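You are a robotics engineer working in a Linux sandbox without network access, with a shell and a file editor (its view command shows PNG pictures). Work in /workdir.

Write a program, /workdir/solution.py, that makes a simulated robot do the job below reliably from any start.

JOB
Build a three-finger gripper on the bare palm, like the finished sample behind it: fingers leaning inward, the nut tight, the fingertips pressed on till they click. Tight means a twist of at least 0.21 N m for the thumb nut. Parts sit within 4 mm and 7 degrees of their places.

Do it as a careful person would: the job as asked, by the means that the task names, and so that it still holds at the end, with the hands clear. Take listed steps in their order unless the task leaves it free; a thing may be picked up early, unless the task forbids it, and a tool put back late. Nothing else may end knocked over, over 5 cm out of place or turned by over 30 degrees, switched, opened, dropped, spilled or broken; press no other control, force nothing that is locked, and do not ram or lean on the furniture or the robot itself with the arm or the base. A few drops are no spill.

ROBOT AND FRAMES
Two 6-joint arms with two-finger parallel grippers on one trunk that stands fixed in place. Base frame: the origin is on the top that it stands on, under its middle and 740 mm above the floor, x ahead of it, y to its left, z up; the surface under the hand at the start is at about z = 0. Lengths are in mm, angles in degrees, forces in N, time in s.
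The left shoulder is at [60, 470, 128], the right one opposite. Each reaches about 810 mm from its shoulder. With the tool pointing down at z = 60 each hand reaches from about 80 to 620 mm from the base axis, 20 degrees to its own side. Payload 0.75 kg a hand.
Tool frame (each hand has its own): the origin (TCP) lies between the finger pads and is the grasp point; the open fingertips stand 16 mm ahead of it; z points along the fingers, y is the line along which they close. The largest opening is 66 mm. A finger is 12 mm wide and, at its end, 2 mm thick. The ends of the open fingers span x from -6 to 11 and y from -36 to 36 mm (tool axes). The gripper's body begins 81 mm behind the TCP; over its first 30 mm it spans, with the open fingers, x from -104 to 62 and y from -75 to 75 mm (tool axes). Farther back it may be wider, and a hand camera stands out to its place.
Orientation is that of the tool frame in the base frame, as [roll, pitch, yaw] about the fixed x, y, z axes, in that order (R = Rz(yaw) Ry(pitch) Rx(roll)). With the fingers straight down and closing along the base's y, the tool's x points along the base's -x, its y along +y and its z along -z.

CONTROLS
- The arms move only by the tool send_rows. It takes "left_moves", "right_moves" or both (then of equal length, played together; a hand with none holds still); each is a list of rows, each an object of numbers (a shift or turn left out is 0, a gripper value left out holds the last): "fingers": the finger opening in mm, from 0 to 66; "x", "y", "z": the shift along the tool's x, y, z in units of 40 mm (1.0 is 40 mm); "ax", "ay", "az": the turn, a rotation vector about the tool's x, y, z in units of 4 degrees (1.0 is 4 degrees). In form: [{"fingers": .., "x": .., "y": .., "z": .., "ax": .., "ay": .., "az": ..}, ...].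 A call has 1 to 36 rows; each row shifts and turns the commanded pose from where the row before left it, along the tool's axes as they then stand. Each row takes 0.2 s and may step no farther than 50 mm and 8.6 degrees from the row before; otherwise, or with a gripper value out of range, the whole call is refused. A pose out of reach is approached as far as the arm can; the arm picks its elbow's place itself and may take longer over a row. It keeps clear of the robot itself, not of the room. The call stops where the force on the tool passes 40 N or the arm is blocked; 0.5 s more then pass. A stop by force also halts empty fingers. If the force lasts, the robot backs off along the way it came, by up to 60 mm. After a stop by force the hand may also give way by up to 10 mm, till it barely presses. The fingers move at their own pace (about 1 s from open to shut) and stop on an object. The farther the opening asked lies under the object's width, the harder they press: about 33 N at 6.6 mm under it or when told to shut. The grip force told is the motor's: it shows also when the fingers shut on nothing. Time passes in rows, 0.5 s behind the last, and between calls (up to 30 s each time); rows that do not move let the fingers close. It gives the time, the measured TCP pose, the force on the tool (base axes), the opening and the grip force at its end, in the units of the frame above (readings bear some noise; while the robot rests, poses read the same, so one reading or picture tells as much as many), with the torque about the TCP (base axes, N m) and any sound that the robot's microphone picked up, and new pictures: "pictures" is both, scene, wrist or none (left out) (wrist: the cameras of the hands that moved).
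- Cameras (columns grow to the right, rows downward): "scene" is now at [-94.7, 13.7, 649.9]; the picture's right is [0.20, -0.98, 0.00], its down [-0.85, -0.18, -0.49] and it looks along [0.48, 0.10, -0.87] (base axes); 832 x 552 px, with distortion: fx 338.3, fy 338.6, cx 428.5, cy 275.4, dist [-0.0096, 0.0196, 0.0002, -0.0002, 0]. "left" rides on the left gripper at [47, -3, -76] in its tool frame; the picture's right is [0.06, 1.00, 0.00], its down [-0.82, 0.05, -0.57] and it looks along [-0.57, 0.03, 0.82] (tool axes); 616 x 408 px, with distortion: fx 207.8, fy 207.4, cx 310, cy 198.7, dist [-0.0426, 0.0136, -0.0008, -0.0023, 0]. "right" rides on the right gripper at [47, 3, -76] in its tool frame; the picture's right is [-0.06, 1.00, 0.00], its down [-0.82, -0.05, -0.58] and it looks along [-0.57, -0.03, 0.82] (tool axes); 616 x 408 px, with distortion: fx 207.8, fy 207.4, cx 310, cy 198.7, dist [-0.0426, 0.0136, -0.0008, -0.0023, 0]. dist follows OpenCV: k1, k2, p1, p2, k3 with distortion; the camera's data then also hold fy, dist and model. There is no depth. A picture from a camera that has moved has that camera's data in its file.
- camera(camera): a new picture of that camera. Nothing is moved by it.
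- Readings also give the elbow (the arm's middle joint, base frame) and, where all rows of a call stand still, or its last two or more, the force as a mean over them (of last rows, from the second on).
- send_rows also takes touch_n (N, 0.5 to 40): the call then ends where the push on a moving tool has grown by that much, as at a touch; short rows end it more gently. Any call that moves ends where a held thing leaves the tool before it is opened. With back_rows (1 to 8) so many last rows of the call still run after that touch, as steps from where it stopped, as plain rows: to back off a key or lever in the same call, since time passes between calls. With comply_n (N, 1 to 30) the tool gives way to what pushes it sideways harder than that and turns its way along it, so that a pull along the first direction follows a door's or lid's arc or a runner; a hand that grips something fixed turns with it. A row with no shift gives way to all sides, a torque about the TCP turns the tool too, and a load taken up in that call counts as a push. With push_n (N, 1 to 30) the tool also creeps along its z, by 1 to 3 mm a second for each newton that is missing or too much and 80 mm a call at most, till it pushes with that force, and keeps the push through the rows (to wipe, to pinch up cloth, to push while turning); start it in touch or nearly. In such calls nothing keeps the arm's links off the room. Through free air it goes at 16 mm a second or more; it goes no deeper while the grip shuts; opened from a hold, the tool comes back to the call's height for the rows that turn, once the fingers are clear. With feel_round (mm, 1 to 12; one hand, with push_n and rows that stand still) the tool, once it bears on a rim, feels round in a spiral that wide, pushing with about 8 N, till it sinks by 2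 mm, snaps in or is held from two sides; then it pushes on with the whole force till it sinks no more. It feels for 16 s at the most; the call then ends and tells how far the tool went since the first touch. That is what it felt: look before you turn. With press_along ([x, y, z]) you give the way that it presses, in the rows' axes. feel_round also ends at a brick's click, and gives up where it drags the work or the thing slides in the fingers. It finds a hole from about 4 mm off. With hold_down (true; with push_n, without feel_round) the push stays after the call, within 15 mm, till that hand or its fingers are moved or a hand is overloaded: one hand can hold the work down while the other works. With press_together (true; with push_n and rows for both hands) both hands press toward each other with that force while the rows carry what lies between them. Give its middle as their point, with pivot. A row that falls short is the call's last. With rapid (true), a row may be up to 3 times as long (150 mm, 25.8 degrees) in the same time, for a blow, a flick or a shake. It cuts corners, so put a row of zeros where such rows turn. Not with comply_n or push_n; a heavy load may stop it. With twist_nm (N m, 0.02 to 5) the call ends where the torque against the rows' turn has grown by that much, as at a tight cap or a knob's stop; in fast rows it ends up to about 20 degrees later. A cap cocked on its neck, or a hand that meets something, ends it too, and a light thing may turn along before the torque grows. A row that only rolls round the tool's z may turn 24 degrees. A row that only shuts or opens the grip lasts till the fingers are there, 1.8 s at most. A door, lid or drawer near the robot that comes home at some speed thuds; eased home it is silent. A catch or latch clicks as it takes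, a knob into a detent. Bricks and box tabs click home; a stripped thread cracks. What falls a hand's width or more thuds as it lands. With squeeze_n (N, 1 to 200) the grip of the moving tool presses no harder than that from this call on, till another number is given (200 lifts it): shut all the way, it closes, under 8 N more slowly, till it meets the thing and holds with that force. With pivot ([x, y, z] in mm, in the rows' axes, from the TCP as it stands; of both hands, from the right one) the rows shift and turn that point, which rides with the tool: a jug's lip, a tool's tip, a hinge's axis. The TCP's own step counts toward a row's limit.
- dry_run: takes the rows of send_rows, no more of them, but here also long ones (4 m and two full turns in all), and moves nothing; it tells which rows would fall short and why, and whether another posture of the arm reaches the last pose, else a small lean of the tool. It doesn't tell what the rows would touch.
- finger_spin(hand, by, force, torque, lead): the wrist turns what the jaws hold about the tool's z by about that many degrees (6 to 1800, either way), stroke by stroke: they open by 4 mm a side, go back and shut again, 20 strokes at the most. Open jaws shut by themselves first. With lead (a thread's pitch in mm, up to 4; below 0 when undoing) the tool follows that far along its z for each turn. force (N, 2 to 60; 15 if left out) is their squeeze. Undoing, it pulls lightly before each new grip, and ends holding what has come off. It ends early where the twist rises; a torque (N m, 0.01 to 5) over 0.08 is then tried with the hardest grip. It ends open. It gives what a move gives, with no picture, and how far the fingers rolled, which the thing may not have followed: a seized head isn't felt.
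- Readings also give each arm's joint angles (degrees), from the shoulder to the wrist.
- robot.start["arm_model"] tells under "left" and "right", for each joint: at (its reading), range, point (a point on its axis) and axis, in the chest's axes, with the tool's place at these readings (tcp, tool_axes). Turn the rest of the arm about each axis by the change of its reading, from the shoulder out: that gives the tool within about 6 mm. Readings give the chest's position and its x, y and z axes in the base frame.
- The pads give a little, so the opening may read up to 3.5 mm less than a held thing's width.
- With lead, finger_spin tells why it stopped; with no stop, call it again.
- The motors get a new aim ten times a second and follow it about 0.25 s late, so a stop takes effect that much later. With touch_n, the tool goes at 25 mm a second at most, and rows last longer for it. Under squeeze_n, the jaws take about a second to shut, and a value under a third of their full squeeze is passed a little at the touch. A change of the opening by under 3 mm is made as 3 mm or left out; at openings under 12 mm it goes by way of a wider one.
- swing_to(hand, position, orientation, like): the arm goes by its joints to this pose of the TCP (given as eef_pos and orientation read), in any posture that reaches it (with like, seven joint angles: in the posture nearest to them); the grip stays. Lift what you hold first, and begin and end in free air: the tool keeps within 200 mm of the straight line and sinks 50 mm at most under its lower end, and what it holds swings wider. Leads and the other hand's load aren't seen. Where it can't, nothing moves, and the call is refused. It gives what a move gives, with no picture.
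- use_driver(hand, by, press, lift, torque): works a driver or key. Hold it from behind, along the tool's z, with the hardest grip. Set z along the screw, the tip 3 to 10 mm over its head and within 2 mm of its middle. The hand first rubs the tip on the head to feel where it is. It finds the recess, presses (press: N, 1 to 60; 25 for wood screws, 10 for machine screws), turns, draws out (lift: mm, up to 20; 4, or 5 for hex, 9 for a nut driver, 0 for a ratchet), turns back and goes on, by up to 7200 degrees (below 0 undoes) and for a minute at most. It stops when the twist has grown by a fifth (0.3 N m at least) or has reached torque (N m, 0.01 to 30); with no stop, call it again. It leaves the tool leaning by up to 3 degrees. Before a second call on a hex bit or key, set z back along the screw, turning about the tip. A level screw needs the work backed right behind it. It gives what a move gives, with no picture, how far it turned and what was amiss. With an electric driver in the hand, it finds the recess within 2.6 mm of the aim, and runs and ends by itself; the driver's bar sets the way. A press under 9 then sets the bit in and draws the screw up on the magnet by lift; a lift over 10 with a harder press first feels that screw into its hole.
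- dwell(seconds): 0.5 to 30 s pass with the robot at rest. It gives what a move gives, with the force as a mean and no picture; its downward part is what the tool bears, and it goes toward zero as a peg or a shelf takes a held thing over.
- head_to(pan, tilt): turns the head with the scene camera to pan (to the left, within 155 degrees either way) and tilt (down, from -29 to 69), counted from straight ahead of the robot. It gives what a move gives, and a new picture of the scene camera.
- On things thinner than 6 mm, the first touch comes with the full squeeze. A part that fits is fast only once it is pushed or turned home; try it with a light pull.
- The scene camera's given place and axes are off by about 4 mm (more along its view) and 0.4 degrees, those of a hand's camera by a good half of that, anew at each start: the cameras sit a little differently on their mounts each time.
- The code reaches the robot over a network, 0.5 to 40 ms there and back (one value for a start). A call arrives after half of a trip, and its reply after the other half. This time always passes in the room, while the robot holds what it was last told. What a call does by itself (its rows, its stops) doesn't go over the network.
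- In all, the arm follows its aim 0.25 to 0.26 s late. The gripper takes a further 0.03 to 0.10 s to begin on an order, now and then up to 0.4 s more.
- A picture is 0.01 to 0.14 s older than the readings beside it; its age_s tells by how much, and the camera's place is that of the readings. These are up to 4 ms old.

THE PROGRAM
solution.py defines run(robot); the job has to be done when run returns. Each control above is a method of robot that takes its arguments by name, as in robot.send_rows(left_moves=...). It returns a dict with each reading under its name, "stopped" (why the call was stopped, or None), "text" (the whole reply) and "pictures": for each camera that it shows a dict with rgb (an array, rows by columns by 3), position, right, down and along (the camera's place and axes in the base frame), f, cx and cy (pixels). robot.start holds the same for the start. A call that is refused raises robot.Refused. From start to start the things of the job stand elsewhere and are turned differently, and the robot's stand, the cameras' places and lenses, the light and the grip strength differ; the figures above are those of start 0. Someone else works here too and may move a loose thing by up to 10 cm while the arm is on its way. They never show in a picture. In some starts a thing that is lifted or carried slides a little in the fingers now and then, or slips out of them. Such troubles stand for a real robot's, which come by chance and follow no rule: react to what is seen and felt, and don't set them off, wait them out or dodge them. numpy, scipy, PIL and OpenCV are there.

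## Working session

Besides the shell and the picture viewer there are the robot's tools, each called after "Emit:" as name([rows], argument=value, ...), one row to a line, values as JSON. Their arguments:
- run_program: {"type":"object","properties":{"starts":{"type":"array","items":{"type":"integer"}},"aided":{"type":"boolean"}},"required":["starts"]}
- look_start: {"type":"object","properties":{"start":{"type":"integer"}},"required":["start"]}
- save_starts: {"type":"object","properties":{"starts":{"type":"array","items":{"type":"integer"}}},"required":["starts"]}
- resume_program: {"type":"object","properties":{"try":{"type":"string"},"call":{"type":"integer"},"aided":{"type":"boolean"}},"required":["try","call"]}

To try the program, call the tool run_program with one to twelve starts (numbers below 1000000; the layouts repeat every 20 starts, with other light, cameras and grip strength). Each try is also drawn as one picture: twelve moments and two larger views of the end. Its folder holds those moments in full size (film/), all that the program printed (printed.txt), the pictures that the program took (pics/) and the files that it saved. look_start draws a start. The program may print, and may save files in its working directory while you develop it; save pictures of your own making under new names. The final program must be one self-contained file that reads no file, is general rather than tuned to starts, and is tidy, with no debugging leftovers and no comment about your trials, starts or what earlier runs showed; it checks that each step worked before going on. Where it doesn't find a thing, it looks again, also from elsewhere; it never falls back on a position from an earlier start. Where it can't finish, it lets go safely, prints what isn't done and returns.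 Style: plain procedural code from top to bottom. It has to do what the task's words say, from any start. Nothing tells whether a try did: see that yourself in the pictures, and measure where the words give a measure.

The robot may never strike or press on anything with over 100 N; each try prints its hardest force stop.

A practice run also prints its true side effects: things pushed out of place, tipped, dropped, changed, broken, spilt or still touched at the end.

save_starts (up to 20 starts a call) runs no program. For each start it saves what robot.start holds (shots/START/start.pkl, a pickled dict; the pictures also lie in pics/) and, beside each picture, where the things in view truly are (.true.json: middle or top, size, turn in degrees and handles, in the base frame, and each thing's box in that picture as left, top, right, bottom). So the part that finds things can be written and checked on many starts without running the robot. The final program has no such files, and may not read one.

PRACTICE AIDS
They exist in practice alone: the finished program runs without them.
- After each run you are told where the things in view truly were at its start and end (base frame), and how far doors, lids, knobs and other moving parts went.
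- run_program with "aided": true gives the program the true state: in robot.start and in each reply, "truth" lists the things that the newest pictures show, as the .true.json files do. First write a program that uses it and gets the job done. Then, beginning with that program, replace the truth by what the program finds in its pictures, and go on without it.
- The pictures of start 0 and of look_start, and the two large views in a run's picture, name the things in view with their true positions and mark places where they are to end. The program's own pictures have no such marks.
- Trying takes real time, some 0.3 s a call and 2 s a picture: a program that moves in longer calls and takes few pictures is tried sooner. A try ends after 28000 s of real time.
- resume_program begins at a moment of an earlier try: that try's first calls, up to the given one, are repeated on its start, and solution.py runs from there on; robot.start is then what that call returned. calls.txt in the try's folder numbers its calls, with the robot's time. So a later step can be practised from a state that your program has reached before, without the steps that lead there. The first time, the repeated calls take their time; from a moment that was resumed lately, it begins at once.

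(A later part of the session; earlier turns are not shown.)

Emit:
run_program(starts=[293,294,295,296,297,298,299,300,301,302,306,307])

```text
start 293: the program ran to its end; ended at 809 s after 512 calls; force stops 0; side effects: none; picture: runs/044_start293/film.png
truly, at the start (base frame, mm): gripper palm middle [362.0, -106.0, 48.0], turned 160.0 degrees; clamp plate middle [49.0, 162.0, 11.0], turned 72.0 degrees; knuckle middle [184.0, -120.0, 19.0], turned -140.0 degrees; gripper finger middle [315.0, -247.0, 55.0], turned -73.0 degrees; knuckle middle [295.0, 117.0, 19.0], turned 112.0 degrees; gripper finger middle [332.0, -300.0, 55.0], turned -73.0 degrees; knuckle middle [169.0, 188.0, 19.0], turned 14.0 degrees; gripper finger middle [348.0, -352.0, 55.0], turned -73.0 degrees; thumb nut middle [371.0, 186.0, 8.0], turned -89.0 degrees; rubber fingertip middle [233.0, -227.0, 14.0], turned -77.0 degrees; rubber fingertip middle [127.0, -293.0, 14.0], turned -89.0 degrees; rubber fingertip middle [232.0, -290.0, 14.0], turned 0.0 degrees; finger holder middle [333.0, -303.0, 12.0], turned -73.0 degrees
truly, at the end (base frame, mm): gripper palm middle [361.0, -110.0, 48.0], turned 157.0 degrees; clamp plate middle [361.0, -111.0, 69.0], turned 36.0 degrees; knuckle middle [346.0, -147.0, 65.0], turned -113.0 degrees; gripper finger middle [344.0, -151.0, 115.0], turned -113.0 degrees; knuckle middle [337.0, -78.0, 65.0], turned 127.0 degrees; gripper finger middle [334.0, -74.0, 115.0], turned 126.0 degrees; knuckle middle [401.0, -105.0, 65.0], turned 7.0 degrees; gripper finger middle [405.0, -105.0, 115.0], turned 8.0 degrees; thumb nut middle [361.0, -110.0, 87.0], turned 171.0 degrees; rubber fingertip middle [339.0, -81.0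, 168.0], turned -85.0 degrees; rubber fingertip middle [397.0, -106.0, 168.0], turned -81.0 degrees; rubber fingertip middle [348.0, -143.0, 168.0], turned 23.0 degrees; finger holder middle [331.0, -304.0, 12.0], turned -73.0 degrees; safety goggles middle [590.0, -640.0, 37.0], turned -77.0 degrees; calculator middle [590.0, 440.0, 10.0], turned -91.0 degrees
The gripper is built.

start 294: the program ran to its end; ended at 833 s after 523 calls; force stops 0; side effects: none; picture: runs/044_start294/film.png
truly, at the start (base frame, mm): gripper palm middle [293.0, 17.0, 48.0], turned -66.0 degrees; clamp plate middle [253.0, 284.0, 11.0], turned -88.0 degrees; knuckle middle [1.0, 185.0, 19.0], turned -78.0 degrees; gripper finger middle [320.0, -153.0, 55.0], turned -88.0 degrees; knuckle middle [355.0, 431.0, 19.0], turned -145.0 degrees; gripper finger middle [323.0, -208.0, 55.0], turned -88.0 degrees; knuckle middle [167.0, 34.0, 19.0], turned -100.0 degrees; gripper finger middle [325.0, -263.0, 55.0], turned -88.0 degrees; thumb nut middle [347.0, 226.0, 8.0], turned -86.0 degrees; rubber fingertip middle [201.0, -104.0, 14.0], turned -95.0 degrees; rubber fingertip middle [248.0, -172.0, 14.0], turned -21.0 degrees; rubber fingertip middle [108.0, -151.0, 14.0], turned -152.0 degrees; finger holder middle [323.0, -212.0, 12.0], turned -88.0 degrees
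truly, at the end (base frame, mm): gripper palm middle [293.0, 17.0, 48.0], turned -67.0 degrees; clamp plate middle [293.0, 17.0, 69.0], turned -110.0 degrees; knuckle middle [330.0, 34.0, 65.0], turned 23.0 degrees; gripper finger middle [288.0, -27.0, 115.0], turned -97.0 degrees; knuckle middle [261.0, 42.0, 65.0], turned 143.0 degrees; gripper finger middle [334.0, 36.0, 115.0], turned 24.0 degrees; knuckle middle [288.0, -23.0, 65.0], turned -97.0 degrees; gripper finger middle [257.0, 45.0, 115.0], turned 144.0 degrees; thumb nut middle [293.0, 17.0, 87.0], turned -126.0 degrees; rubber fingertip middle [326.0, 32.0, 168.0], turned -73.0 degrees; rubber fingertip middle [264.0, 40.0, 168.0], turned -57.0 degrees; rubber fingertip middle [289.0, -19.0, 167.0], turned 156.0 degrees; safety goggles middle [590.0, -490.0, 37.0], turned -77.0 degrees; finger holder middle [322.0, -213.0, 12.0], turned -88.0 degrees; calculator middle [590.0, 590.0, 10.0], turned -91.0 degrees
The gripper is built.

start 295: the program ran to its end; ended at 957 s after 578 calls; force stops 0; side effects: none; picture: runs/044_start295/film.png
truly, at the start (base frame, mm): gripper palm middle [296.0, -32.0, 48.0], turned 37.0 degrees; clamp plate middle [62.0, 98.0, 11.0], turned -130.0 degrees; knuckle middle [245.0, 304.0, 19.0], turned 127.0 degrees; gripper finger middle [347.0, -202.0, 55.0], turned -52.0 degrees; knuckle middle [144.0, 96.0, 19.0], turned -16.0 degrees; gripper finger middle [381.0, -245.0, 55.0], turned -52.0 degrees; knuckle middle [302.0, 297.0, 19.0], turned 72.0 degrees; gripper finger middle [415.0, -289.0, 55.0], turned -52.0 degrees; thumb nut middle [283.0, 204.0, 8.0], turned 62.0 degrees; rubber fingertip middle [123.0, -78.0, 14.0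], turned -82.0 degrees; rubber fingertip middle [274.0, -176.0, 14.0], turned -84.0 degrees; rubber fingertip middle [182.0, -204.0, 14.0], turned 95.0 degrees; finger holder middle [383.0, -248.0, 12.0], turned -52.0 degrees
truly, at the end (base frame, mm): gripper palm middle [294.0, -35.0, 48.0], turned 33.0 degrees; clamp plate middle [294.0, -34.0, 69.0], turned -160.0 degrees; knuckle middle [272.0, -1.0, 65.0], turned 124.0 degrees; gripper finger middle [275.0, -75.0, 115.0], turned -118.0 degrees; knuckle middle [334.0, -33.0, 65.0], turned 4.0 degrees; gripper finger middle [338.0, -33.0, 115.0], turned 3.0 degrees; knuckle middle [277.0, -71.0, 65.0], turned -117.0 degrees; gripper finger middle [270.0, 2.0, 115.0], turned 123.0 degrees; thumb nut middle [294.0, -35.0, 87.0], turned 76.0 degrees; rubber fingertip middle [274.0, -5.0, 168.0], turned -68.0 degrees; rubber fingertip middle [330.0, -33.0, 168.0], turned -110.0 degrees; rubber fingertip middle [279.0, -68.0, 168.0], turned 99.0 degrees; finger holder middle [382.0, -248.0, 12.0], turned -52.0 degrees; safety goggles middle [590.0, -540.0, 37.0], turned -77.0 degrees; calculator middle [590.0, 540.0, 10.0], turned -91.0 degrees
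Trouble: the plate is not where it was seen
The gripper is built.

start 296: the program ran to its end; ended at 872 s after 578 calls; force stops 0; side effects: none; picture: runs/044_start296/film.png
truly, at the start (base frame, mm): gripper palm middle [333.0, -5.0, 48.0], turned -103.0 degrees; clamp plate middle [438.0, 190.0, 11.0], turned 42.0 degrees; knuckle middle [430.0, 287.0, 19.0], turned -157.0 degrees; gripper finger middle [391.0, -148.0, 55.0], turned -62.0 degrees; knuckle middle [497.0, 362.0, 19.0], turned 39.0 degrees; gripper finger middle [417.0, -196.0, 55.0], turned -62.0 degrees; knuckle middle [321.0, 258.0, 19.0], turned -164.0 degrees; gripper finger middle [443.0, -245.0, 55.0], turned -62.0 degrees; thumb nut middle [261.0, 151.0, 8.0], turned 144.0 degrees; rubber fingertip middle [222.0, -161.0, 14.0], turned -55.0 degrees; rubber fingertip middle [303.0, -190.0, 14.0], turned -61.0 degrees; rubber fingertip middle [225.0, -280.0, 14.0], turned -112.0 degrees; finger holder middle [419.0, -199.0, 12.0], turned -62.0 degrees
truly, at the end (base frame, mm): gripper palm middle [332.0, -8.0, 48.0], turned -105.0 degrees; clamp plate middle [332.0, -8.0, 69.0], turned 13.0 degrees; knuckle middle [322.0, 31.0, 65.0], turned 105.0 degrees; gripper finger middle [301.0, -39.0, 115.0], turned -135.0 degrees; knuckle middle [371.0, -18.0, 65.0], turned -15.0 degrees; gripper finger middle [376.0, -19.0, 115.0], turned -16.0 degrees; knuckle middle [304.0, -36.0, 65.0], turned -135.0 degrees; gripper finger middle [321.0, 36.0, 115.0], turned 105.0 degrees; thumb nut middle [332.0, -8.0, 87.0], turned 157.0 degrees; rubber fingertip middle [307.0, -33.0, 168.0], turned -24.0 degrees; rubber fingertip middle [368.0, -17.0, 168.0], turned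 0.0 degrees; rubber fingertip middle [323.0, 27.0, 168.0], turned -37.0 degrees; safety goggles middle [640.0, -540.0, 37.0], turned -77.0 degrees; finger holder middle [418.0, -200.0, 12.0], turned -62.0 degrees
The gripper is built.

start 297: the program ran to its end; ended at 790 s after 492 calls; force stops 0; side effects: none; picture: runs/044_start297/film.png
truly, at the start (base frame, mm): gripper palm middle [269.0, -121.0, 48.0], turned -65.0 degrees; clamp plate middle [294.0, 171.0, 11.0], turned -63.0 degrees; knuckle middle [256.0, 61.0, 19.0], turned -59.0 degrees; gripper finger middle [393.0, -257.0, 55.0], turned -94.0 degrees; knuckle middle [421.0, -6.0, 19.0], turned -144.0 degrees; gripper finger middle [390.0, -312.0, 55.0], turned -94.0 degrees; knuckle middle [195.0, 20.0, 19.0], turned -115.0 degrees; gripper finger middle [386.0, -367.0, 55.0], turned -94.0 degrees; thumb nut middle [332.0, 36.0, 8.0], turned -25.0 degrees; rubber fingertip middle [323.0, -243.0, 14.0], turned -65.0 degrees; rubber fingertip middle [316.0, -292.0, 14.0], turned -91.0 degrees; rubber fingertip middle [95.0, -325.0, 14.0], turned -72.0 degrees; finger holder middle [389.0, -316.0, 12.0], turned -94.0 degrees; calculator middle [590.0, 440.0, 10.0], turned -91.0 degrees
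truly, at the end (base frame, mm): gripper palm middle [270.0, -122.0, 48.0], turned -68.0 degrees; clamp plate middle [269.0, -122.0, 69.0], turned -4.0 degrees; knuckle middle [239.0, -97.0, 65.0], turned 142.0 degrees; gripper finger middle [263.0, -167.0, 115.0], turned -98.0 degrees; knuckle middle [308.0, -107.0, 65.0], turned 22.0 degrees; gripper finger middle [235.0, -94.0, 115.0], turned 141.0 degrees; knuckle middle [264.0, -162.0, 65.0], turned -98.0 degrees; gripper finger middle [312.0, -105.0, 115.0], turned 22.0 degrees; thumb nut middle [270.0, -122.0, 87.0], turned -52.0 degrees; rubber fingertip middle [241.0, -100.0, 168.0], turned -45.0 degrees; rubber fingertip middle [265.0, -158.0, 168.0], turned -40.0 degrees; rubber fingertip middle [304.0, -108.0, 167.0], turned -126.0 degrees; finger holder middle [389.0, -316.0, 12.0], turned -94.0 degrees; safety goggles middle [590.0, -640.0, 37.0], turned -77.0 degrees; calculator middle [590.0, 440.0, 10.0], turned -91.0 degrees
The gripper is built.

start 298: the program ran to its end; ended at 996 s after 642 calls; force stops 0; side effects: none; picture: runs/044_start298/film.png
truly, at the start (base frame, mm): gripper palm middle [296.0, 60.0, 48.0], turned -80.0 degrees; clamp plate middle [343.0, 275.0, 11.0], turned 115.0 degrees; knuckle middle [117.0, 217.0, 19.0], turned 175.0 degrees; gripper finger middle [399.0, -83.0, 55.0], turned -88.0 degrees; knuckle middle [301.0, 361.0, 19.0], turned -38.0 degrees; gripper finger middle [400.0, -138.0, 55.0], turned -88.0 degrees; knuckle middle [161.0, 61.0, 19.0], turned 71.0 degrees; gripper finger middle [402.0, -193.0, 55.0], turned -88.0 degrees; thumb nut middle [379.0, 421.0, 8.0], turned -52.0 degrees; rubber fingertip middle [319.0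, -72.0, 14.0], turned -124.0 degrees; rubber fingertip middle [328.0, -177.0, 14.0], turned -109.0 degrees; rubber fingertip middle [273.0, -63.0, 14.0], turned -62.0 degrees; finger holder middle [400.0, -142.0, 12.0], turned -88.0 degrees
truly, at the end (base frame, mm): gripper palm middle [295.0, 60.0, 48.0], turned -82.0 degrees; clamp plate middle [295.0, 60.0, 69.0], turned 63.0 degrees; knuckle middle [334.0, 66.0, 65.0], turned 8.0 degrees; gripper finger middle [339.0, 66.0, 115.0], turned 8.0 degrees; knuckle middle [280.0, 24.0, 65.0], turned -112.0 degrees; gripper finger middle [268.0, 95.0, 115.0], turned 129.0 degrees; knuckle middle [270.0, 92.0, 65.0], turned 128.0 degrees; gripper finger middle [278.0, 20.0, 115.0], turned -113.0 degrees; thumb nut middle [295.0, 60.0, 87.0], turned -127.0 degrees; rubber fingertip middle [281.0, 27.0, 168.0], turned -117.0 degrees; rubber fingertip middle [330.0, 65.0, 168.0], turned -134.0 degrees; rubber fingertip middle [273.0, 88.0, 168.0], turned -164.0 degrees; safety goggles middle [640.0, -440.0, 37.0], turned -77.0 degrees; finger holder middle [400.0, -142.0, 12.0], turned -88.0 degrees
The gripper is built.

start 299: the program ran to its end; ended at 930 s after 577 calls; force stops 0; side effects: none; picture: runs/044_start299/film.png
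truly, at the start (base frame, mm): gripper palm middle [357.0, 111.0, 48.0], turned -87.0 degrees; clamp plate middle [351.0, 313.0, 11.0], turned 38.0 degrees; knuckle middle [127.0, 258.0, 19.0], turned 140.0 degrees; gripper finger middle [349.0, -76.0, 55.0], turned -62.0 degrees; knuckle middle [445.0, 268.0, 19.0], turned -67.0 degrees; gripper finger middle [375.0, -125.0, 55.0], turned -62.0 degrees; knuckle middle [217.0, 116.0, 19.0], turned 95.0 degrees; gripper finger middle [400.0, -174.0, 55.0], turned -62.0 degrees; thumb nut middle [278.0, 414.0, 8.0], turned -7.0 degrees; rubber fingertip middle [209.0, -33.0, 14.0], turned -72.0 degrees; rubber fingertip middle [192.0, -118.0, 14.0], turned -42.0 degrees; rubber fingertip middle [276.0, -213.0, 14.0], turned -105.0 degrees; finger holder middle [376.0, -128.0, 12.0], turned -62.0 degrees
truly, at the end (base frame, mm): gripper palm middle [355.0, 113.0, 48.0], turned -86.0 degrees; clamp plate middle [355.0, 113.0, 69.0], turned 42.0 degrees; knuckle middle [338.0, 77.0, 65.0], turned -116.0 degrees; gripper finger middle [400.0, 116.0, 115.0], turned 4.0 degrees; knuckle middle [395.0, 116.0, 65.0], turned 4.0 degrees; gripper finger middle [330.0, 151.0, 115.0], turned 124.0 degrees; knuckle middle [333.0, 147.0, 65.0], turned 124.0 degrees; gripper finger middle [335.0, 73.0, 115.0], turned -116.0 degrees; thumb nut middle [355.0, 113.0, 87.0], turned -65.0 degrees; rubber fingertip middle [334.0, 144.0, 168.0], turned -54.0 degrees; rubber fingertip middle [339.0, 81.0, 168.0], turned -20.0 degrees; rubber fingertip middle [391.0, 116.0, 168.0], turned -80.0 degrees; safety goggles middle [640.0, -440.0, 37.0], turned -77.0 degrees; finger holder middle [374.0, -129.0, 12.0], turned -63.0 degrees
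Trouble: the tip is not where it was seen
The gripper is built.

start 300: the program ran to its end; ended at 894 s after 516 calls; force stops 0; side effects: none; picture: runs/044_start300/film.png
truly, at the start (base frame, mm): gripper palm middle [280.0, -63.0, 48.0], turned -68.0 degrees; clamp plate middle [207.0, 264.0, 11.0], turned 74.0 degrees; knuckle middle [124.0, 85.0, 19.0], turned -113.0 degrees; gripper finger middle [452.0, -229.0, 55.0], turned -67.0 degrees; knuckle middle [424.0, -93.0, 19.0], turned -142.0 degrees; gripper finger middle [474.0, -280.0, 55.0], turned -67.0 degrees; knuckle middle [437.0, 77.0, 19.0], turned -81.0 degrees; gripper finger middle [496.0, -330.0, 55.0], turned -67.0 degrees; thumb nut middle [348.0, 185.0, 8.0], turned -125.0 degrees; rubber fingertip middle [330.0, -201.0, 14.0], turned -76.0 degrees; rubber fingertip middle [319.0, -298.0, 14.0], turned 113.0 degrees; rubber fingertip middle [190.0, -228.0, 14.0], turned -124.0 degrees; finger holder middle [475.0, -283.0, 12.0], turned -67.0 degrees
truly, at the end (base frame, mm): gripper palm middle [264.0, -132.0, 48.0], turned -70.0 degrees; clamp plate middle [263.0, -133.0, 69.0], turned -176.0 degrees; knuckle middle [233.0, -106.0, 65.0], turned 140.0 degrees; gripper finger middle [255.0, -176.0, 115.0], turned -100.0 degrees; knuckle middle [256.0, -172.0, 65.0], turned -100.0 degrees; gripper finger middle [230.0, -103.0, 115.0], turned 140.0 degrees; knuckle middle [301.0, -119.0, 65.0], turned 19.0 degrees; gripper finger middle [306.0, -117.0, 115.0], turned 19.0 degrees; thumb nut middle [264.0, -132.0, 87.0], turned 131.0 degrees; rubber fingertip middle [298.0, -120.0, 168.0], turned -11.0 degrees; rubber fingertip middle [236.0, -108.0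, 168.0], turned 148.0 degrees; rubber fingertip middle [257.0, -168.0, 168.0], turned -124.0 degrees; finger holder middle [473.0, -284.0, 12.0], turned -68.0 degrees; safety goggles middle [640.0, -590.0, 37.0], turned -77.0 degrees; calculator middle [640.0, 490.0, 10.0], turned -91.0 degrees
Trouble: the palm is not where it was seen
The gripper is built.

start 301: the program ran to its end; ended at 808 s after 520 calls; force stops 0; side effects: none; picture: runs/044_start301/film.png
truly, at the start (base frame, mm): gripper palm middle [241.0, -91.0, 48.0], turned 120.0 degrees; clamp plate middle [455.0, -58.0, 11.0], turned -71.0 degrees; knuckle middle [344.0, 163.0, 19.0], turned -106.0 degrees; gripper finger middle [334.0, -241.0, 55.0], turned -69.0 degrees; knuckle middle [433.0, 30.0, 19.0], turned 96.0 degrees; gripper finger middle [354.0, -293.0, 55.0], turned -69.0 degrees; knuckle middle [91.0, 102.0, 19.0], turned 15.0 degrees; gripper finger middle [373.0, -344.0, 55.0], turned -69.0 degrees; thumb nut middle [396.0, 145.0, 8.0], turned -7.0 degrees; rubber fingertip middle [176.0, -236.0, 14.0], turned -77.0 degrees; rubber fingertip middle [196.0, -346.0, 14.0], turned -103.0 degrees; rubber fingertip middle [133.0, -321.0, 14.0], turned -84.0 degrees; finger holder middle [355.0, -296.0, 12.0], turned -69.0 degrees; calculator middle [640.0, 440.0, 10.0], turned -91.0 degrees
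truly, at the end (base frame, mm): gripper palm middle [240.0, -93.0, 48.0], turned 121.0 degrees; clamp plate middle [239.0, -93.0, 69.0], turned -54.0 degrees; knuckle middle [205.0, -114.0, 65.0], turned -149.0 degrees; gripper finger middle [202.0, -116.0, 115.0], turned -149.0 degrees; knuckle middle [240.0, -53.0, 65.0], turned 91.0 degrees; gripper finger middle [280.0, -115.0, 115.0], turned -29.0 degrees; knuckle middle [276.0, -112.0, 65.0], turned -29.0 degrees; gripper finger middle [239.0, -48.0, 115.0], turned 91.0 degrees; thumb nut middle [240.0, -93.0, 87.0], turned -51.0 degrees; rubber fingertip middle [272.0, -111.0, 168.0], turned -77.0 degrees; rubber fingertip middle [240.0, -57.0, 168.0], turned -60.0 degrees; rubber fingertip middle [209.0, -112.0, 167.0], turned -40.0 degrees; finger holder middle [353.0, -297.0, 12.0], turned -69.0 degrees; safety goggles middle [640.0, -640.0, 37.0], turned -77.0 degrees
The gripper is built.

start 302: the program ran to its end; ended at 906 s after 551 calls; force stops 0; side effects: none; picture: runs/044_start302/film.png
truly, at the start (base frame, mm): gripper palm middle [269.0, -64.0, 48.0], turned -94.0 degrees; clamp plate middle [436.0, 101.0, 11.0], turned 141.0 degrees; knuckle middle [429.0, 182.0, 19.0], turned -47.0 degrees; gripper finger middle [489.0, -68.0, 55.0], turned -87.0 degrees; knuckle middle [388.0, 9.0, 19.0], turned -123.0 degrees; gripper finger middle [492.0, -123.0, 55.0], turned -87.0 degrees; knuckle middle [268.0, 321.0, 19.0], turned -96.0 degrees; gripper finger middle [495.0, -178.0, 55.0], turned -87.0 degrees; thumb nut middle [329.0, 127.0, 8.0], turned -44.0 degrees; rubber fingertip middle [134.0, -132.0, 14.0], turned 37.0 degrees; rubber fingertip middle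 [201.0, -240.0, 14.0], turned 15.0 degrees; rubber fingertip middle [137.0, -274.0, 14.0], turned -90.0 degrees; finger holder middle [492.0, -127.0, 12.0], turned -87.0 degrees
truly, at the end (base frame, mm): gripper palm middle [234.0, 7.0, 48.0], turned -95.0 degrees; clamp plate middle [235.0, 7.0, 69.0], turned 89.0 degrees; knuckle middle [211.0, -25.0, 65.0], turned -125.0 degrees; gripper finger middle [209.0, -28.0, 115.0], turned -125.0 degrees; knuckle middle [274.0, 4.0, 65.0], turned -5.0 degrees; gripper finger middle [279.0, 4.0, 115.0], turned -6.0 degrees; knuckle middle [217.0, 44.0, 65.0], turned 115.0 degrees; gripper finger middle [215.0, 48.0, 115.0], turned 115.0 degrees; thumb nut middle [234.0, 7.0, 87.0], turned -99.0 degrees; rubber fingertip middle [219.0, 40.0, 168.0], turned 60.0 degrees; rubber fingertip middle [214.0, -21.0, 168.0], turned 10.0 degrees; rubber fingertip middle [271.0, 5.0, 168.0], turned -139.0 degrees; safety goggles middle [640.0, -540.0, 37.0], turned -77.0 degrees; calculator middle [640.0, 540.0, 10.0], turned -91.0 degrees
Trouble: the palm is not where it was seen
The gripper is built.

start 306: the program ran to its end; ended at 952 s after 542 calls; force stops 0; side effects: none; picture: runs/044_start306/film.png
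truly, at the start (base frame, mm): gripper palm middle [166.0, -17.0, 48.0], turned -69.0 degrees; clamp plate middle [-103.0, 290.0, 11.0], turned 152.0 degrees; knuckle middle [38.0, -176.0, 19.0], turned -122.0 degrees; gripper finger middle [318.0, -156.0, 9.0], turned 70.0 degrees; knuckle middle [323.0, -38.0, 19.0], turned -147.0 degrees; gripper finger middle [285.0, -258.0, 55.0], turned -118.0 degrees; knuckle middle [315.0, 277.0, 19.0], turned -138.0 degrees; gripper finger middle [260.0, -307.0, 55.0], turned -118.0 degrees; thumb nut middle [81.0, 227.0, 8.0], turned -161.0 degrees; rubber fingertip middle [31.0, -104.0, 14.0], turned -125.0 degrees; rubber fingertip middle [105.0, -136.0, 14.0], turned 121.0 degrees; rubber fingertip middle [76.0, -255.0, 14.0], turned -35.0 degrees; finger holder middle [284.0, -261.0, 12.0], turned -118.0 degrees
truly, at the end (base frame, mm): gripper palm middle [166.0, -18.0, 48.0], turned -69.0 degrees; clamp plate middle [166.0, -18.0, 69.0], turned -144.0 degrees; knuckle middle [204.0, -4.0, 65.0], turned 20.0 degrees; gripper finger middle [159.0, -62.0, 115.0], turned -100.0 degrees; knuckle middle [160.0, -57.0, 65.0], turned -100.0 degrees; gripper finger middle [131.0, 11.0, 115.0], turned 141.0 degrees; knuckle middle [135.0, 8.0, 65.0], turned 141.0 degrees; gripper finger middle [208.0, -2.0, 115.0], turned 21.0 degrees; thumb nut middle [166.0, -18.0, 87.0], turned -175.0 degrees; rubber fingertip middle [200.0, -5.0, 168.0], turned 19.0 degrees; rubber fingertip middle [138.0, 6.0, 168.0], turned 95.0 degrees; rubber fingertip middle [161.0, -53.0, 168.0], turned -35.0 degrees; safety goggles middle [490.0, -540.0, 37.0], turned -77.0 degrees; finger holder middle [284.0, -261.0, 12.0], turned -118.0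 degrees; calculator middle [490.0, 540.0, 10.0], turned -91.0 degrees
The gripper is built.

start 307: the program ran to its end; ended at 859 s after 525 calls; force stops 0; side effects: none; picture: runs/044_start307/film.png
truly, at the start (base frame, mm): gripper palm middle [159.0, 70.0, 48.0], turned -92.0 degrees; clamp plate middle [258.0, -69.0, 11.0], turned 177.0 degrees; knuckle middle [155.0, 206.0, 19.0], turned -42.0 degrees; gripper finger middle [280.0, -178.0, 55.0], turned -73.0 degrees; knuckle middle [86.0, -64.0, 19.0], turned -140.0 degrees; gripper finger middle [296.0, -231.0, 55.0], turned -73.0 degrees; knuckle middle [20.0, 108.0, 19.0], turned -56.0 degrees; gripper finger middle [312.0, -283.0, 55.0], turned -73.0 degrees; thumb nut middle [311.0, 275.0, 8.0], turned -27.0 degrees; rubber fingertip middle [96.0, -172.0, 14.0], turned -90.0 degrees; rubber fingertip middle [194.0, -201.0, 14.0], turned 102.0 degrees; rubber fingertip middle [175.0, -284.0, 14.0], turned -106.0 degrees; finger holder middle [297.0, -234.0, 12.0], turned -73.0 degrees; safety goggles middle [490.0, -540.0, 37.0], turned -77.0 degrees
truly, at the end (base frame, mm): gripper palm middle [157.0, 72.0, 48.0], turned -93.0 degrees; clamp plate middle [157.0, 72.0, 69.0], turned 175.0 degrees; knuckle middle [135.0, 38.0, 65.0], turned -123.0 degrees; gripper finger middle [133.0, 35.0, 115.0], turned -122.0 degrees; knuckle middle [139.0, 108.0, 65.0], turned 117.0 degrees; gripper finger middle [136.0, 111.0, 115.0], turned 117.0 degrees; knuckle middle [197.0, 70.0, 65.0], turned -3.0 degrees; gripper finger middle [202.0, 70.0, 115.0], turned -3.0 degrees; thumb nut middle [157.0, 72.0, 87.0], turned -90.0 degrees; rubber fingertip middle [137.0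, 42.0, 168.0], turned 177.0 degrees; rubber fingertip middle [193.0, 70.0, 168.0], turned 50.0 degrees; rubber fingertip middle [140.0, 104.0, 168.0], turned 135.0 degrees; safety goggles middle [490.0, -540.0, 37.0], turned -77.0 degrees; calculator middle [490.0, 540.0, 10.0], turned -91.0 degrees; finger holder middle [295.0, -237.0, 12.0], turned -72.0 degrees
The gripper is built.
```

```bash
cd /workdir; cmp solution.py dev/keep/final_044.py && echo same; for r in 041 043 044; do for d in runs/${r}_start*; do echo -n "$(( ${d##*start} % 20 )):$(ls $d/pics/*.png | wc -l) "; done; echo; done; ls runs/044_start293; cat runs/044_start293/printed.txt | head -5
python - <<'EOF'
import numpy as np
E={293:((361,-110,157),[(346,-147,-113),(337,-78,127),(401,-105,7)],[(344,-151,-113),(334,-74,126),(405,-105,8)],[(339,-81),(397,-106),(348,-143)],(361,-111),(361,-110)),
294:((293,17,-67),[(330,34,23),(261,42,143),(288,-23,-97)],[(288,-27,-97),(334,36,24),(257,45,144)],[(326,32),(264,40),(289,-19)],(293,17),(293,17)),
295:((294,-35,33),[(272,-1,124),(334,-33,4),(277,-71,-117)],[(275,-75,-118),(338,-33,3),(270,2,123)],[(274,-5),(330,-33),(279,-68)],(294,-34),(294,-35)),
296:((332,-8,-105),[(322,31,105),(371,-18,-15),(304,-36,-135)],[(301,-39,-135),(376,-19,-16),(321,36,105)],[(307,-33),(368,-17),(323,27)],(332,-8),(332,-8)),
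297:((270,-122,-68),[(239,-97,142),(308,-107,22),(264,-162,-98)],[(263,-167,-98),(235,-94,141),(312,-105,22)],[(241,-100),(265,-158),(304,-108)],(269,-122),(270,-122)),
298:((295,60,-82),[(334,66,8),(280,24,-112),(270,92,128)],[(339,66,8),(268,95,129),(278,20,-113)],[(281,27),(330,65),(273,88)],(295,60),(295,60)),
299:((355,113,-86),[(338,77,-116),(395,116,4),(333,147,124)],[(400,116,4),(330,151,124),(335,73,-116)],[(334,144),(339,81),(391,116)],(355,113),(355,113)),
300:((264,-132,-70),[(233,-106,140),(256,-172,-100),(301,-119,19)],[(255,-176,-100),(230,-103,140),(306,-117,19)],[(298,-120),(236,-108),(257,-168)],(263,-133),(264,-132)),
301:((240,-93,121),[(205,-114,-149),(240,-53,91),(276,-112,-29)],[(202,-116,-149),(280,-115,-29),(239,-48,91)],[(272,-111),(240,-57),(209,-112)],(239,-93),(240,-93)),
302:((234,7,-95),[(211,-25,-125),(274,4,-5),(217,44,115)],[(209,-28,-125),(279,4,-6),(215,48,115)],[(219,40),(214,-21),(271,5)],(235,7),(234,7)),
306:((166,-18,-69),[(204,-4,20),(160,-57,-100),(135,8,141)],[(159,-62,-100),(131,11,141),(208,-2,21)],[(200,-5),(138,6),(161,-53)],(166,-18),(166,-18)),
307:((157,72,-93),[(135,38,-123),(139,108,117),(197,70,-3)],[(133,35,-122),(136,111,117),(202,70,-3)],[(137,42),(193,70),(140,104)],(157,72),(157,72))}
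for s,(p,K,F,T,pl,n) in E.items():
    A=np.radians(p[2]+90+120*np.arange(3)); D=np.c_[np.cos(A),np.sin(A)]; d=[];a=[]
    for G,r in ((K,40.3),(F,44.7),(T,36.3)):
        for g in G:
            e=np.linalg.norm(np.array(p[:2])+r*D-g[:2],axis=1); d.append(e.min())
            if len(g)>2: a.append(abs((g[2]-np.degrees(A[e.argmin()])+180)%360-180))
    d+=[np.hypot(q[0]-p[0],q[1]-p[1]) for q in (pl,n)]
    print(s,'worst %.1f mm %.0f deg'%(max(d),max(a)),end=' | ')
EOF
```

```text
same
9:90 10:112 11:93 12:90 13:88 14:88 15:89 16:91 17:90 18:104 19:97 0:92 
1:88 2:91 3:90 4:89 5:92 6:325 7:105 8:96 9:88 10:88 11:93 12:89 
13:88 14:90 15:95 16:94 17:88 18:107 19:104 0:99 1:89 2:99 6:96 7:89 
calls.txt
film
film.png
pics
printed.txt
solution.py
The gripper is built.
293 worst 1.3 mm 1 deg | 294 worst 1.5 mm 1 deg | 295 worst 1.6 mm 1 deg | 296 worst 1.0 mm 1 deg | 297 worst 1.1 mm 1 deg | 298 worst 1.5 mm 1 deg | 299 worst 1.1 mm 0 deg | 300 worst 1.4 mm 1 deg | 301 worst 1.0 mm 0 deg | 302 worst 1.9 mm 1 deg | 306 worst 1.2 mm 1 deg | 307 worst 1.1 mm 1 deg | 
```

View /workdir/runs/044_start306/film.png

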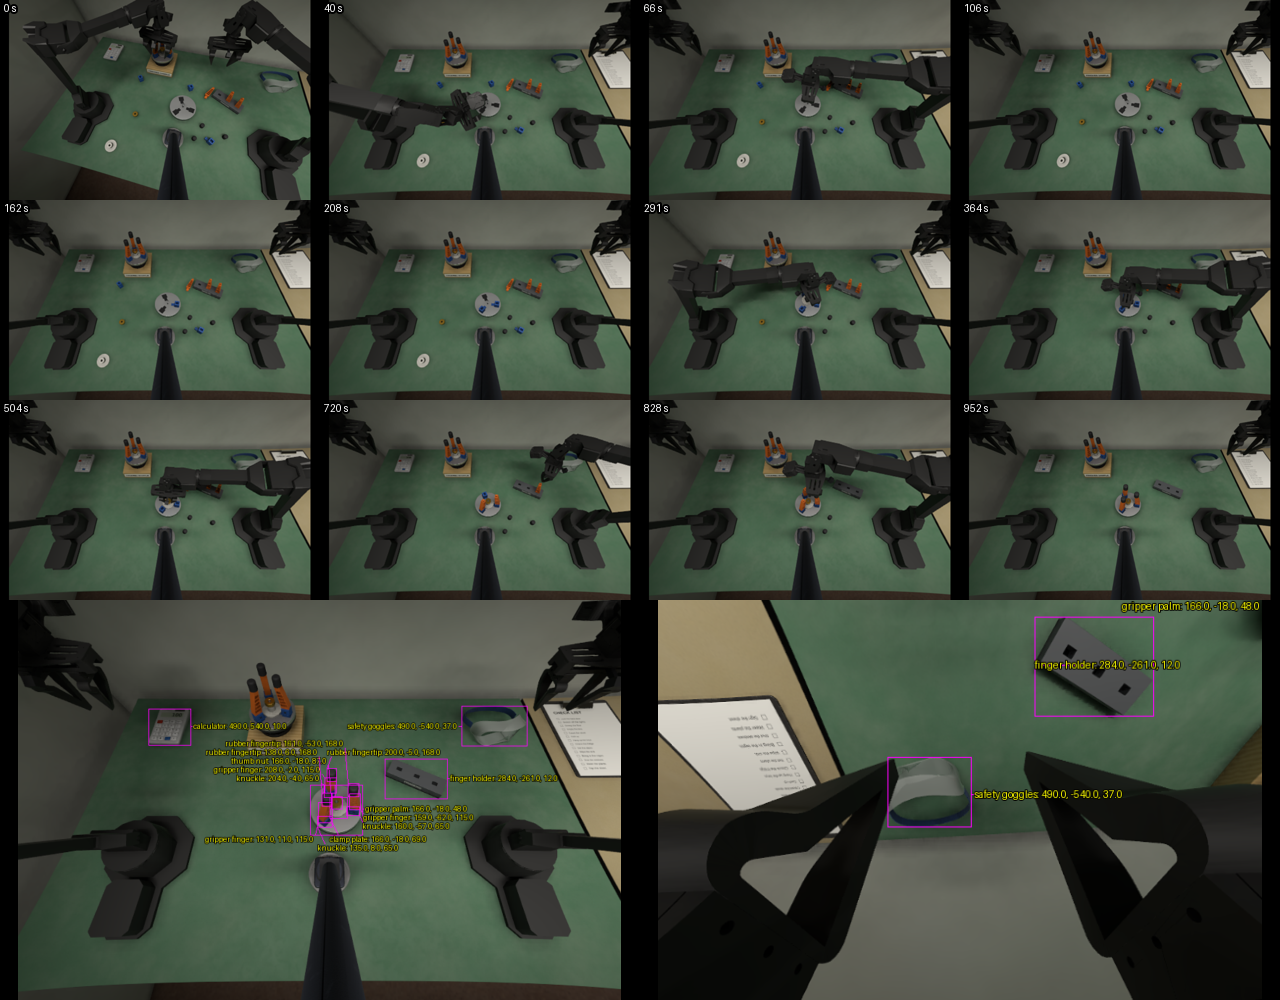

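Emit:
run_program(starts=[303,304,305,308,309,310,311,312])

```text
start 303: the program ran to its end; ended at 788 s after 504 calls; force stops 0; side effects: none; picture: runs/045_start303/film.png
truly, at the start (base frame, mm): gripper palm middle [278.0, -44.0, 48.0], turned 151.0 degrees; clamp plate middle [305.0, 119.0, 11.0], turned -151.0 degrees; knuckle middle [432.0, 97.0, 19.0], turned 28.0 degrees; gripper finger middle [390.0, -191.0, 55.0], turned -76.0 degrees; knuckle middle [444.0, 19.0, 19.0], turned 25.0 degrees; gripper finger middle [403.0, -244.0, 55.0], turned -76.0 degrees; knuckle middle [341.0, 335.0, 19.0], turned -72.0 degrees; gripper finger middle [416.0, -298.0, 55.0], turned -76.0 degrees; thumb nut middle [213.0, 123.0, 8.0], turned 84.0 degrees; rubber fingertip middle [142.0, -103.0, 14.0], turned -67.0 degrees; rubber fingertip middle [274.0, -207.0, 14.0], turned -107.0 degrees; rubber fingertip middle [104.0, -301.0, 14.0], turned -65.0 degrees; finger holder middle [404.0, -248.0, 12.0], turned -76.0 degrees
truly, at the end (base frame, mm): gripper palm middle [277.0, -45.0, 48.0], turned 150.0 degrees; clamp plate middle [277.0, -45.0, 69.0], turned -151.0 degrees; knuckle middle [257.0, -10.0, 65.0], turned 120.0 degrees; gripper finger middle [255.0, -83.0, 115.0], turned -121.0 degrees; knuckle middle [318.0, -45.0, 65.0], turned 0.0 degrees; gripper finger middle [323.0, -45.0, 115.0], turned 0.0 degrees; knuckle middle [257.0, -79.0, 65.0], turned -120.0 degrees; gripper finger middle [255.0, -6.0, 115.0], turned 119.0 degrees; thumb nut middle [277.0, -45.0, 87.0], turned 35.0 degrees; rubber fingertip middle [259.0, -76.0, 168.0], turned -82.0 degrees; rubber fingertip middle [314.0, -45.0, 168.0], turned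 -80.0 degrees; rubber fingertip middle [259.0, -13.0, 168.0], turned -94.0 degrees; safety goggles middle [590.0, -540.0, 37.0], turned -77.0 degrees; finger holder middle [401.0, -249.0, 12.0], turned -76.0 degrees; calculator middle [590.0, 540.0, 10.0], turned -91.0 degrees
The gripper is built.

start 304: the program ran to its end; ended at 804 s after 490 calls; force stops 0; side effects: none; picture: runs/045_start304/film.png
truly, at the start (base frame, mm): gripper palm middle [162.0, -58.0, 48.0], turned -171.0 degrees; clamp plate middle [387.0, -45.0, 11.0], turned 26.0 degrees; knuckle middle [298.0, -136.0, 19.0], turned -172.0 degrees; gripper finger middle [363.0, -229.0, 55.0], turned -112.0 degrees; knuckle middle [118.0, 220.0, 19.0], turned 83.0 degrees; gripper finger middle [342.0, -280.0, 55.0], turned -112.0 degrees; knuckle middle [357.0, 229.0, 19.0], turned -2.0 degrees; gripper finger middle [321.0, -331.0, 55.0], turned -112.0 degrees; thumb nut middle [264.0, 116.0, 8.0], turned -85.0 degrees; rubber fingertip middle [32.0, -103.0, 14.0], turned -10.0 degrees; rubber fingertip middle [100.0, -181.0, 14.0], turned -1.0 degrees; rubber fingertip middle [90.0, -241.0, 14.0], turned -127.0 degrees; finger holder middle [341.0, -283.0, 12.0], turned -112.0 degrees
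truly, at the end (base frame, mm): gripper palm middle [162.0, -59.0, 48.0], turned -172.0 degrees; clamp plate middle [162.0, -59.0, 69.0], turned 51.0 degrees; knuckle middle [125.0, -43.0, 65.0], turned 157.0 degrees; gripper finger middle [168.0, -103.0, 115.0], turned -83.0 degrees; knuckle middle [167.0, -98.0, 65.0], turned -82.0 degrees; gripper finger middle [121.0, -41.0, 115.0], turned 157.0 degrees; knuckle middle [194.0, -34.0, 65.0], turned 38.0 degrees; gripper finger middle [197.0, -31.0, 115.0], turned 38.0 degrees; thumb nut middle [162.0, -59.0, 87.0], turned -124.0 degrees; rubber fingertip middle [191.0, -36.0, 168.0], turned 73.0 degrees; rubber fingertip middle [167.0, -94.0, 168.0], turned 21.0 degrees; rubber fingertip middle [129.0, -45.0, 168.0], turned -119.0 degrees; finger holder middle [339.0, -285.0, 12.0], turned -113.0 degrees; safety goggles middle [540.0, -590.0, 37.0], turned -77.0 degrees; calculator middle [540.0, 490.0, 10.0], turned -91.0 degrees
The gripper is built.

start 305: the program ran to its end; ended at 830 s after 525 calls; force stops 0; side effects: none; picture: runs/045_start305/film.png
truly, at the start (base frame, mm): gripper palm middle [349.0, -89.0, 48.0], turned -71.0 degrees; clamp plate middle [391.0, 120.0, 11.0], turned 6.0 degrees; knuckle middle [432.0, 230.0, 19.0], turned -119.0 degrees; gripper finger middle [378.0, -247.0, 55.0], turned -88.0 degrees; knuckle middle [245.0, 48.0, 19.0], turned 120.0 degrees; gripper finger middle [381.0, -302.0, 55.0], turned -88.0 degrees; knuckle middle [496.0, 236.0, 19.0], turned 135.0 degrees; gripper finger middle [383.0, -357.0, 55.0], turned -88.0 degrees; thumb nut middle [465.0, 160.0, 8.0], turned -75.0 degrees; rubber fingertip middle [156.0,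 -156.0, 14.0], turned -112.0 degrees; rubber fingertip middle [147.0, -215.0, 14.0], turned 132.0 degrees; rubber fingertip middle [154.0, -301.0, 14.0], turned -78.0 degrees; finger holder middle [381.0, -305.0, 12.0], turned -88.0 degrees
truly, at the end (base frame, mm): gripper palm middle [348.0, -88.0, 48.0], turned -70.0 degrees; clamp plate middle [349.0, -88.0, 69.0], turned -49.0 degrees; knuckle middle [341.0, -128.0, 65.0], turned -100.0 degrees; gripper finger middle [340.0, -132.0, 115.0], turned -100.0 degrees; knuckle middle [318.0, -62.0, 65.0], turned 140.0 degrees; gripper finger middle [314.0, -59.0, 115.0], turned 140.0 degrees; knuckle middle [386.0, -74.0, 65.0], turned 20.0 degrees; gripper finger middle [390.0, -72.0, 115.0], turned 20.0 degrees; thumb nut middle [348.0, -88.0, 87.0], turned 179.0 degrees; rubber fingertip middle [321.0, -64.0, 168.0], turned -137.0 degrees; rubber fingertip middle [382.0, -75.0, 168.0], turned 18.0 degrees; rubber fingertip middle [342.0, -124.0, 168.0], turned -56.0 degrees; finger holder middle [379.0, -306.0, 12.0], turned -87.0 degrees; safety goggles middle [640.0, -590.0, 37.0], turned -77.0 degrees; calculator middle [640.0, 490.0, 10.0], turned -91.0 degrees
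The gripper is built.

start 308: the program ran to its end; ended at 842 s after 537 calls; force stops 0; side effects: none; picture: runs/045_start308/film.png
truly, at the start (base frame, mm): gripper palm middle [260.0, 52.0, 48.0], turned 80.0 degrees; clamp plate middle [298.0, 186.0, 11.0], turned -4.0 degrees; knuckle middle [193.0, 181.0, 19.0], turned 75.0 degrees; gripper finger middle [422.0, -73.0, 55.0], turned -87.0 degrees; knuckle middle [237.0, -83.0, 19.0], turned -100.0 degrees; gripper finger middle [424.0, -128.0, 55.0], turned -87.0 degrees; knuckle middle [215.0, 330.0, 19.0], turned -88.0 degrees; gripper finger middle [427.0, -182.0, 55.0], turned -87.0 degrees; thumb nut middle [281.0, 322.0, 8.0], turned -98.0 degrees; rubber fingertip middle [269.0, -161.0, 14.0], turned -110.0 degrees; rubber fingertip middle [322.0, -198.0, 14.0], turned -56.0 degrees; rubber fingertip middle [112.0, -166.0, 14.0], turned -81.0 degrees; finger holder middle [424.0, -131.0, 12.0], turned -87.0 degrees
truly, at the end (base frame, mm): gripper palm middle [258.0, 54.0, 48.0], turned 78.0 degrees; clamp plate middle [258.0, 53.0, 69.0], turned -2.0 degrees; knuckle middle [286.0, 83.0, 65.0], turned 47.0 degrees; gripper finger middle [215.0, 64.0, 115.0], turned 169.0 degrees; knuckle middle [219.0, 63.0, 65.0], turned 168.0 degrees; gripper finger middle [272.0, 11.0, 115.0], turned -73.0 degrees; knuckle middle [270.0, 15.0, 65.0], turned -72.0 degrees; gripper finger middle [289.0, 87.0, 115.0], turned 47.0 degrees; thumb nut middle [258.0, 54.0, 87.0], turned -158.0 degrees; rubber fingertip middle [269.0, 19.0, 168.0], turned 178.0 degrees; rubber fingertip middle [223.0, 62.0, 168.0], turned -23.0 degrees; rubber fingertip middle [284.0, 80.0,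 169.0], turned -46.0 degrees; safety goggles middle [590.0, -540.0, 37.0], turned -77.0 degrees; calculator middle [590.0, 540.0, 10.0], turned -91.0 degrees
The gripper is built.

start 309: the program ran to its end; ended at 797 s after 504 calls; force stops 0; side effects: none; picture: runs/045_start309/film.png
truly, at the start (base frame, mm): gripper palm middle [262.0, -126.0, 48.0], turned -122.0 degrees; clamp plate middle [154.0, 42.0, 11.0], turned 28.0 degrees; knuckle middle [281.0, 72.0, 19.0], turned -24.0 degrees; gripper finger middle [303.0, -279.0, 55.0], turned -78.0 degrees; knuckle middle [134.0, 166.0, 19.0], turned -142.0 degrees; gripper finger middle [315.0, -333.0, 55.0], turned -78.0 degrees; knuckle middle [341.0, 223.0, 19.0], turned -121.0 degrees; gripper finger middle [326.0, -387.0, 55.0], turned -78.0 degrees; thumb nut middle [323.0, 165.0, 8.0], turned -8.0 degrees; rubber fingertip middle [119.0, -144.0, 14.0], turned 158.0 degrees; rubber fingertip middle [220.0, -324.0, 14.0], turned -76.0 degrees; rubber fingertip middle [137.0, -284.0, 14.0], turned -85.0 degrees; finger holder middle [315.0, -336.0, 12.0], turned -78.0 degrees; safety goggles middle [590.0, -640.0, 37.0], turned -77.0 degrees
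truly, at the end (base frame, mm): gripper palm middle [262.0, -127.0, 48.0], turned -123.0 degrees; clamp plate middle [262.0, -126.0, 69.0], turned 11.0 degrees; knuckle middle [296.0, -148.0, 65.0], turned -33.0 degrees; gripper finger middle [222.0, -146.0, 115.0], turned -154.0 degrees; knuckle middle [227.0, -144.0, 65.0], turned -153.0 degrees; gripper finger middle [300.0, -150.0, 115.0], turned -33.0 degrees; knuckle middle [265.0, -86.0, 65.0], turned 87.0 degrees; gripper finger middle [265.0, -82.0, 115.0], turned 87.0 degrees; thumb nut middle [262.0, -127.0, 87.0], turned -12.0 degrees; rubber fingertip middle [230.0, -143.0, 168.0], turned 109.0 degrees; rubber fingertip middle [293.0, -146.0, 168.0], turned -63.0 degrees; rubber fingertip middle [265.0, -90.0, 168.0], turned -57.0 degrees; finger holder middle [315.0, -336.0, 12.0], turned -78.0 degrees; safety goggles middle [590.0, -640.0, 37.0], turned -77.0 degrees; calculator middle [590.0, 440.0, 10.0], turned -91.0 degrees
The gripper is built.

start 310: the program ran to its end; ended at 802 s after 528 calls; force stops 0; side effects: none; picture: runs/045_start310/film.png
truly, at the start (base frame, mm): gripper palm middle [279.0, -46.0, 48.0], turned -45.0 degrees; clamp plate middle [229.0, 285.0, 11.0], turned 28.0 degrees; knuckle middle [404.0, -187.0, 19.0], turned 82.0 degrees; gripper finger middle [347.0, -292.0, 55.0], turned -89.0 degrees; knuckle middle [445.0, 59.0, 19.0], turned -100.0 degrees; gripper finger middle [348.0, -346.0, 55.0], turned -89.0 degrees; knuckle middle [283.0, 124.0, 19.0], turned 26.0 degrees; gripper finger middle [348.0, -401.0, 55.0], turned -89.0 degrees; thumb nut middle [452.0, 240.0, 8.0], turned 39.0 degrees; rubber fingertip middle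 [206.0, -264.0, 14.0], turned 174.0 degrees; rubber fingertip middle [147.0, -322.0, 14.0], turned -43.0 degrees; rubber fingertip middle [269.0, -314.0, 14.0], turned -151.0 degrees; finger holder middle [348.0, -350.0, 12.0], turned -89.0 degrees
truly, at the end (base frame, mm): gripper palm middle [278.0, -48.0, 48.0], turned -44.0 degrees; clamp plate middle [278.0, -47.0, 69.0], turned -30.0 degrees; knuckle middle [239.0, -37.0, 65.0], turned 166.0 degrees; gripper finger middle [289.0, -92.0, 115.0], turned -74.0 degrees; knuckle middle [288.0, -87.0, 65.0], turned -74.0 degrees; gripper finger middle [234.0, -36.0, 115.0], turned 165.0 degrees; knuckle middle [306.0, -19.0, 65.0], turned 46.0 degrees; gripper finger middle [309.0, -15.0, 115.0], turned 46.0 degrees; thumb nut middle [278.0, -48.0, 87.0], turned -4.0 degrees; rubber fingertip middle [243.0, -39.0, 168.0], turned 176.0 degrees; rubber fingertip middle [303.0, -21.0, 168.0], turned -161.0 degrees; rubber fingertip middle [287.0, -83.0, 168.0], turned -149.0 degrees; finger holder middle [346.0, -350.0, 12.0], turned -89.0 degrees; safety goggles middle [640.0, -640.0, 37.0], turned -77.0 degrees; calculator middle [640.0, 440.0, 10.0], turned -91.0 degrees
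The gripper is built.

start 311: the program ran to its end; ended at 833 s after 536 calls; force stops 0; side effects: none; picture: runs/045_start311/film.png
truly, at the start (base frame, mm): gripper palm middle [342.0, -79.0, 48.0], turned -110.0 degrees; clamp plate middle [190.0, -24.0, 11.0], turned 31.0 degrees; knuckle middle [465.0, 77.0, 19.0], turned 17.0 degrees; gripper finger middle [365.0, -244.0, 55.0], turned -101.0 degrees; knuckle middle [187.0, 133.0, 19.0], turned 57.0 degrees; gripper finger middle [354.0, -298.0, 55.0], turned -101.0 degrees; knuckle middle [372.0, 176.0, 19.0], turned 145.0 degrees; gripper finger middle [343.0, -352.0, 55.0], turned -101.0 degrees; thumb nut middle [248.0, 94.0, 8.0], turned 92.0 degrees; rubber fingertip middle [192.0, -237.0, 14.0], turned -66.0 degrees; rubber fingertip middle [144.0, -217.0, 14.0], turned -58.0 degrees; rubber fingertip middle [231.0, -357.0, 14.0], turned -79.0 degrees; finger holder middle [353.0, -302.0, 12.0], turned -101.0 degrees
truly, at the end (base frame, mm): gripper palm middle [341.0, -81.0, 48.0], turned -110.0 degrees; clamp plate middle [342.0, -80.0, 69.0], turned 26.0 degrees; knuckle middle [379.0, -94.0, 65.0], turned -20.0 degrees; gripper finger middle [307.0, -110.0, 115.0], turned -141.0 degrees; knuckle middle [310.0, -107.0, 65.0], turned -140.0 degrees; gripper finger middle [384.0, -96.0, 115.0], turned -21.0 degrees; knuckle middle [335.0, -41.0, 65.0], turned 100.0 degrees; gripper finger middle [334.0, -36.0, 115.0], turned 100.0 degrees; thumb nut middle [341.0, -81.0, 87.0], turned 34.0 degrees; rubber fingertip middle [313.0, -105.0, 168.0], turned -88.0 degrees; rubber fingertip middle [336.0, -45.0, 167.0], turned 43.0 degrees; rubber fingertip middle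 [376.0, -93.0, 168.0], turned -56.0 degrees; finger holder middle [353.0, -302.0, 12.0], turned -101.0 degrees; safety goggles middle [640.0, -590.0, 37.0], turned -77.0 degrees; calculator middle [640.0, 490.0, 10.0], turned -91.0 degrees
The gripper is built.

start 312: the program ran to its end; ended at 832 s after 514 calls; force stops 0; side effects: none; picture: runs/045_start312/film.png
truly, at the start (base frame, mm): gripper palm middle [275.0, -131.0, 48.0], turned -61.0 degrees; clamp plate middle [142.0, 47.0, 11.0], turned 1.0 degrees; knuckle middle [82.0, 150.0, 19.0], turned -108.0 degrees; gripper finger middle [398.0, -298.0, 55.0], turned -112.0 degrees; knuckle middle [398.0, 172.0, 19.0], turned 24.0 degrees; gripper finger middle [377.0, -349.0, 55.0], turned -112.0 degrees; knuckle middle [333.0, -3.0, 19.0], turned 171.0 degrees; gripper finger middle [357.0, -400.0, 55.0], turned -112.0 degrees; thumb nut middle [304.0, 261.0, 8.0], turned 90.0 degrees; rubber fingertip middle [262.0, -277.0, 14.0], turned -64.0 degrees; rubber fingertip middle [140.0, -272.0, 14.0], turned -116.0 degrees; rubber fingertip middle [180.0, -335.0, 14.0], turned -78.0 degrees; finger holder middle [376.0, -353.0, 12.0], turned -112.0 degrees; calculator middle [590.0, 440.0, 10.0], turned -91.0 degrees; safety goggles middle [590.0, -640.0, 37.0], turned -77.0 degrees
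truly, at the end (base frame, mm): gripper palm middle [273.0, -133.0, 48.0], turned -61.0 degrees; clamp plate middle [273.0, -133.0, 69.0], turned -16.0 degrees; knuckle middle [273.0, -173.0, 65.0], turned -91.0 degrees; gripper finger middle [273.0, -177.0, 115.0], turned -91.0 degrees; knuckle middle [308.0, -113.0, 65.0], turned 29.0 degrees; gripper finger middle [234.0, -109.0, 115.0], turned 149.0 degrees; knuckle middle [238.0, -112.0, 65.0], turned 149.0 degrees; gripper finger middle [312.0, -111.0, 115.0], turned 29.0 degrees; thumb nut middle [273.0, -133.0, 87.0], turned 131.0 degrees; rubber fingertip middle [242.0, -114.0, 168.0], turned 38.0 degrees; rubber fingertip middle [305.0, -115.0, 168.0], turned -162.0 degrees; rubber fingertip middle [273.0, -169.0, 168.0], turned -33.0 degrees; finger holder middle [374.0, -352.0, 12.0], turned -112.0 degrees; safety goggles middle [590.0, -640.0, 37.0], turned -77.0 degrees; calculator middle [590.0, 440.0, 10.0], turned -91.0 degrees
Trouble: the right arm stopped in row 9 (right hand): the held thing left the tool; the commanded pose is now the measured one
The gripper is built.
```

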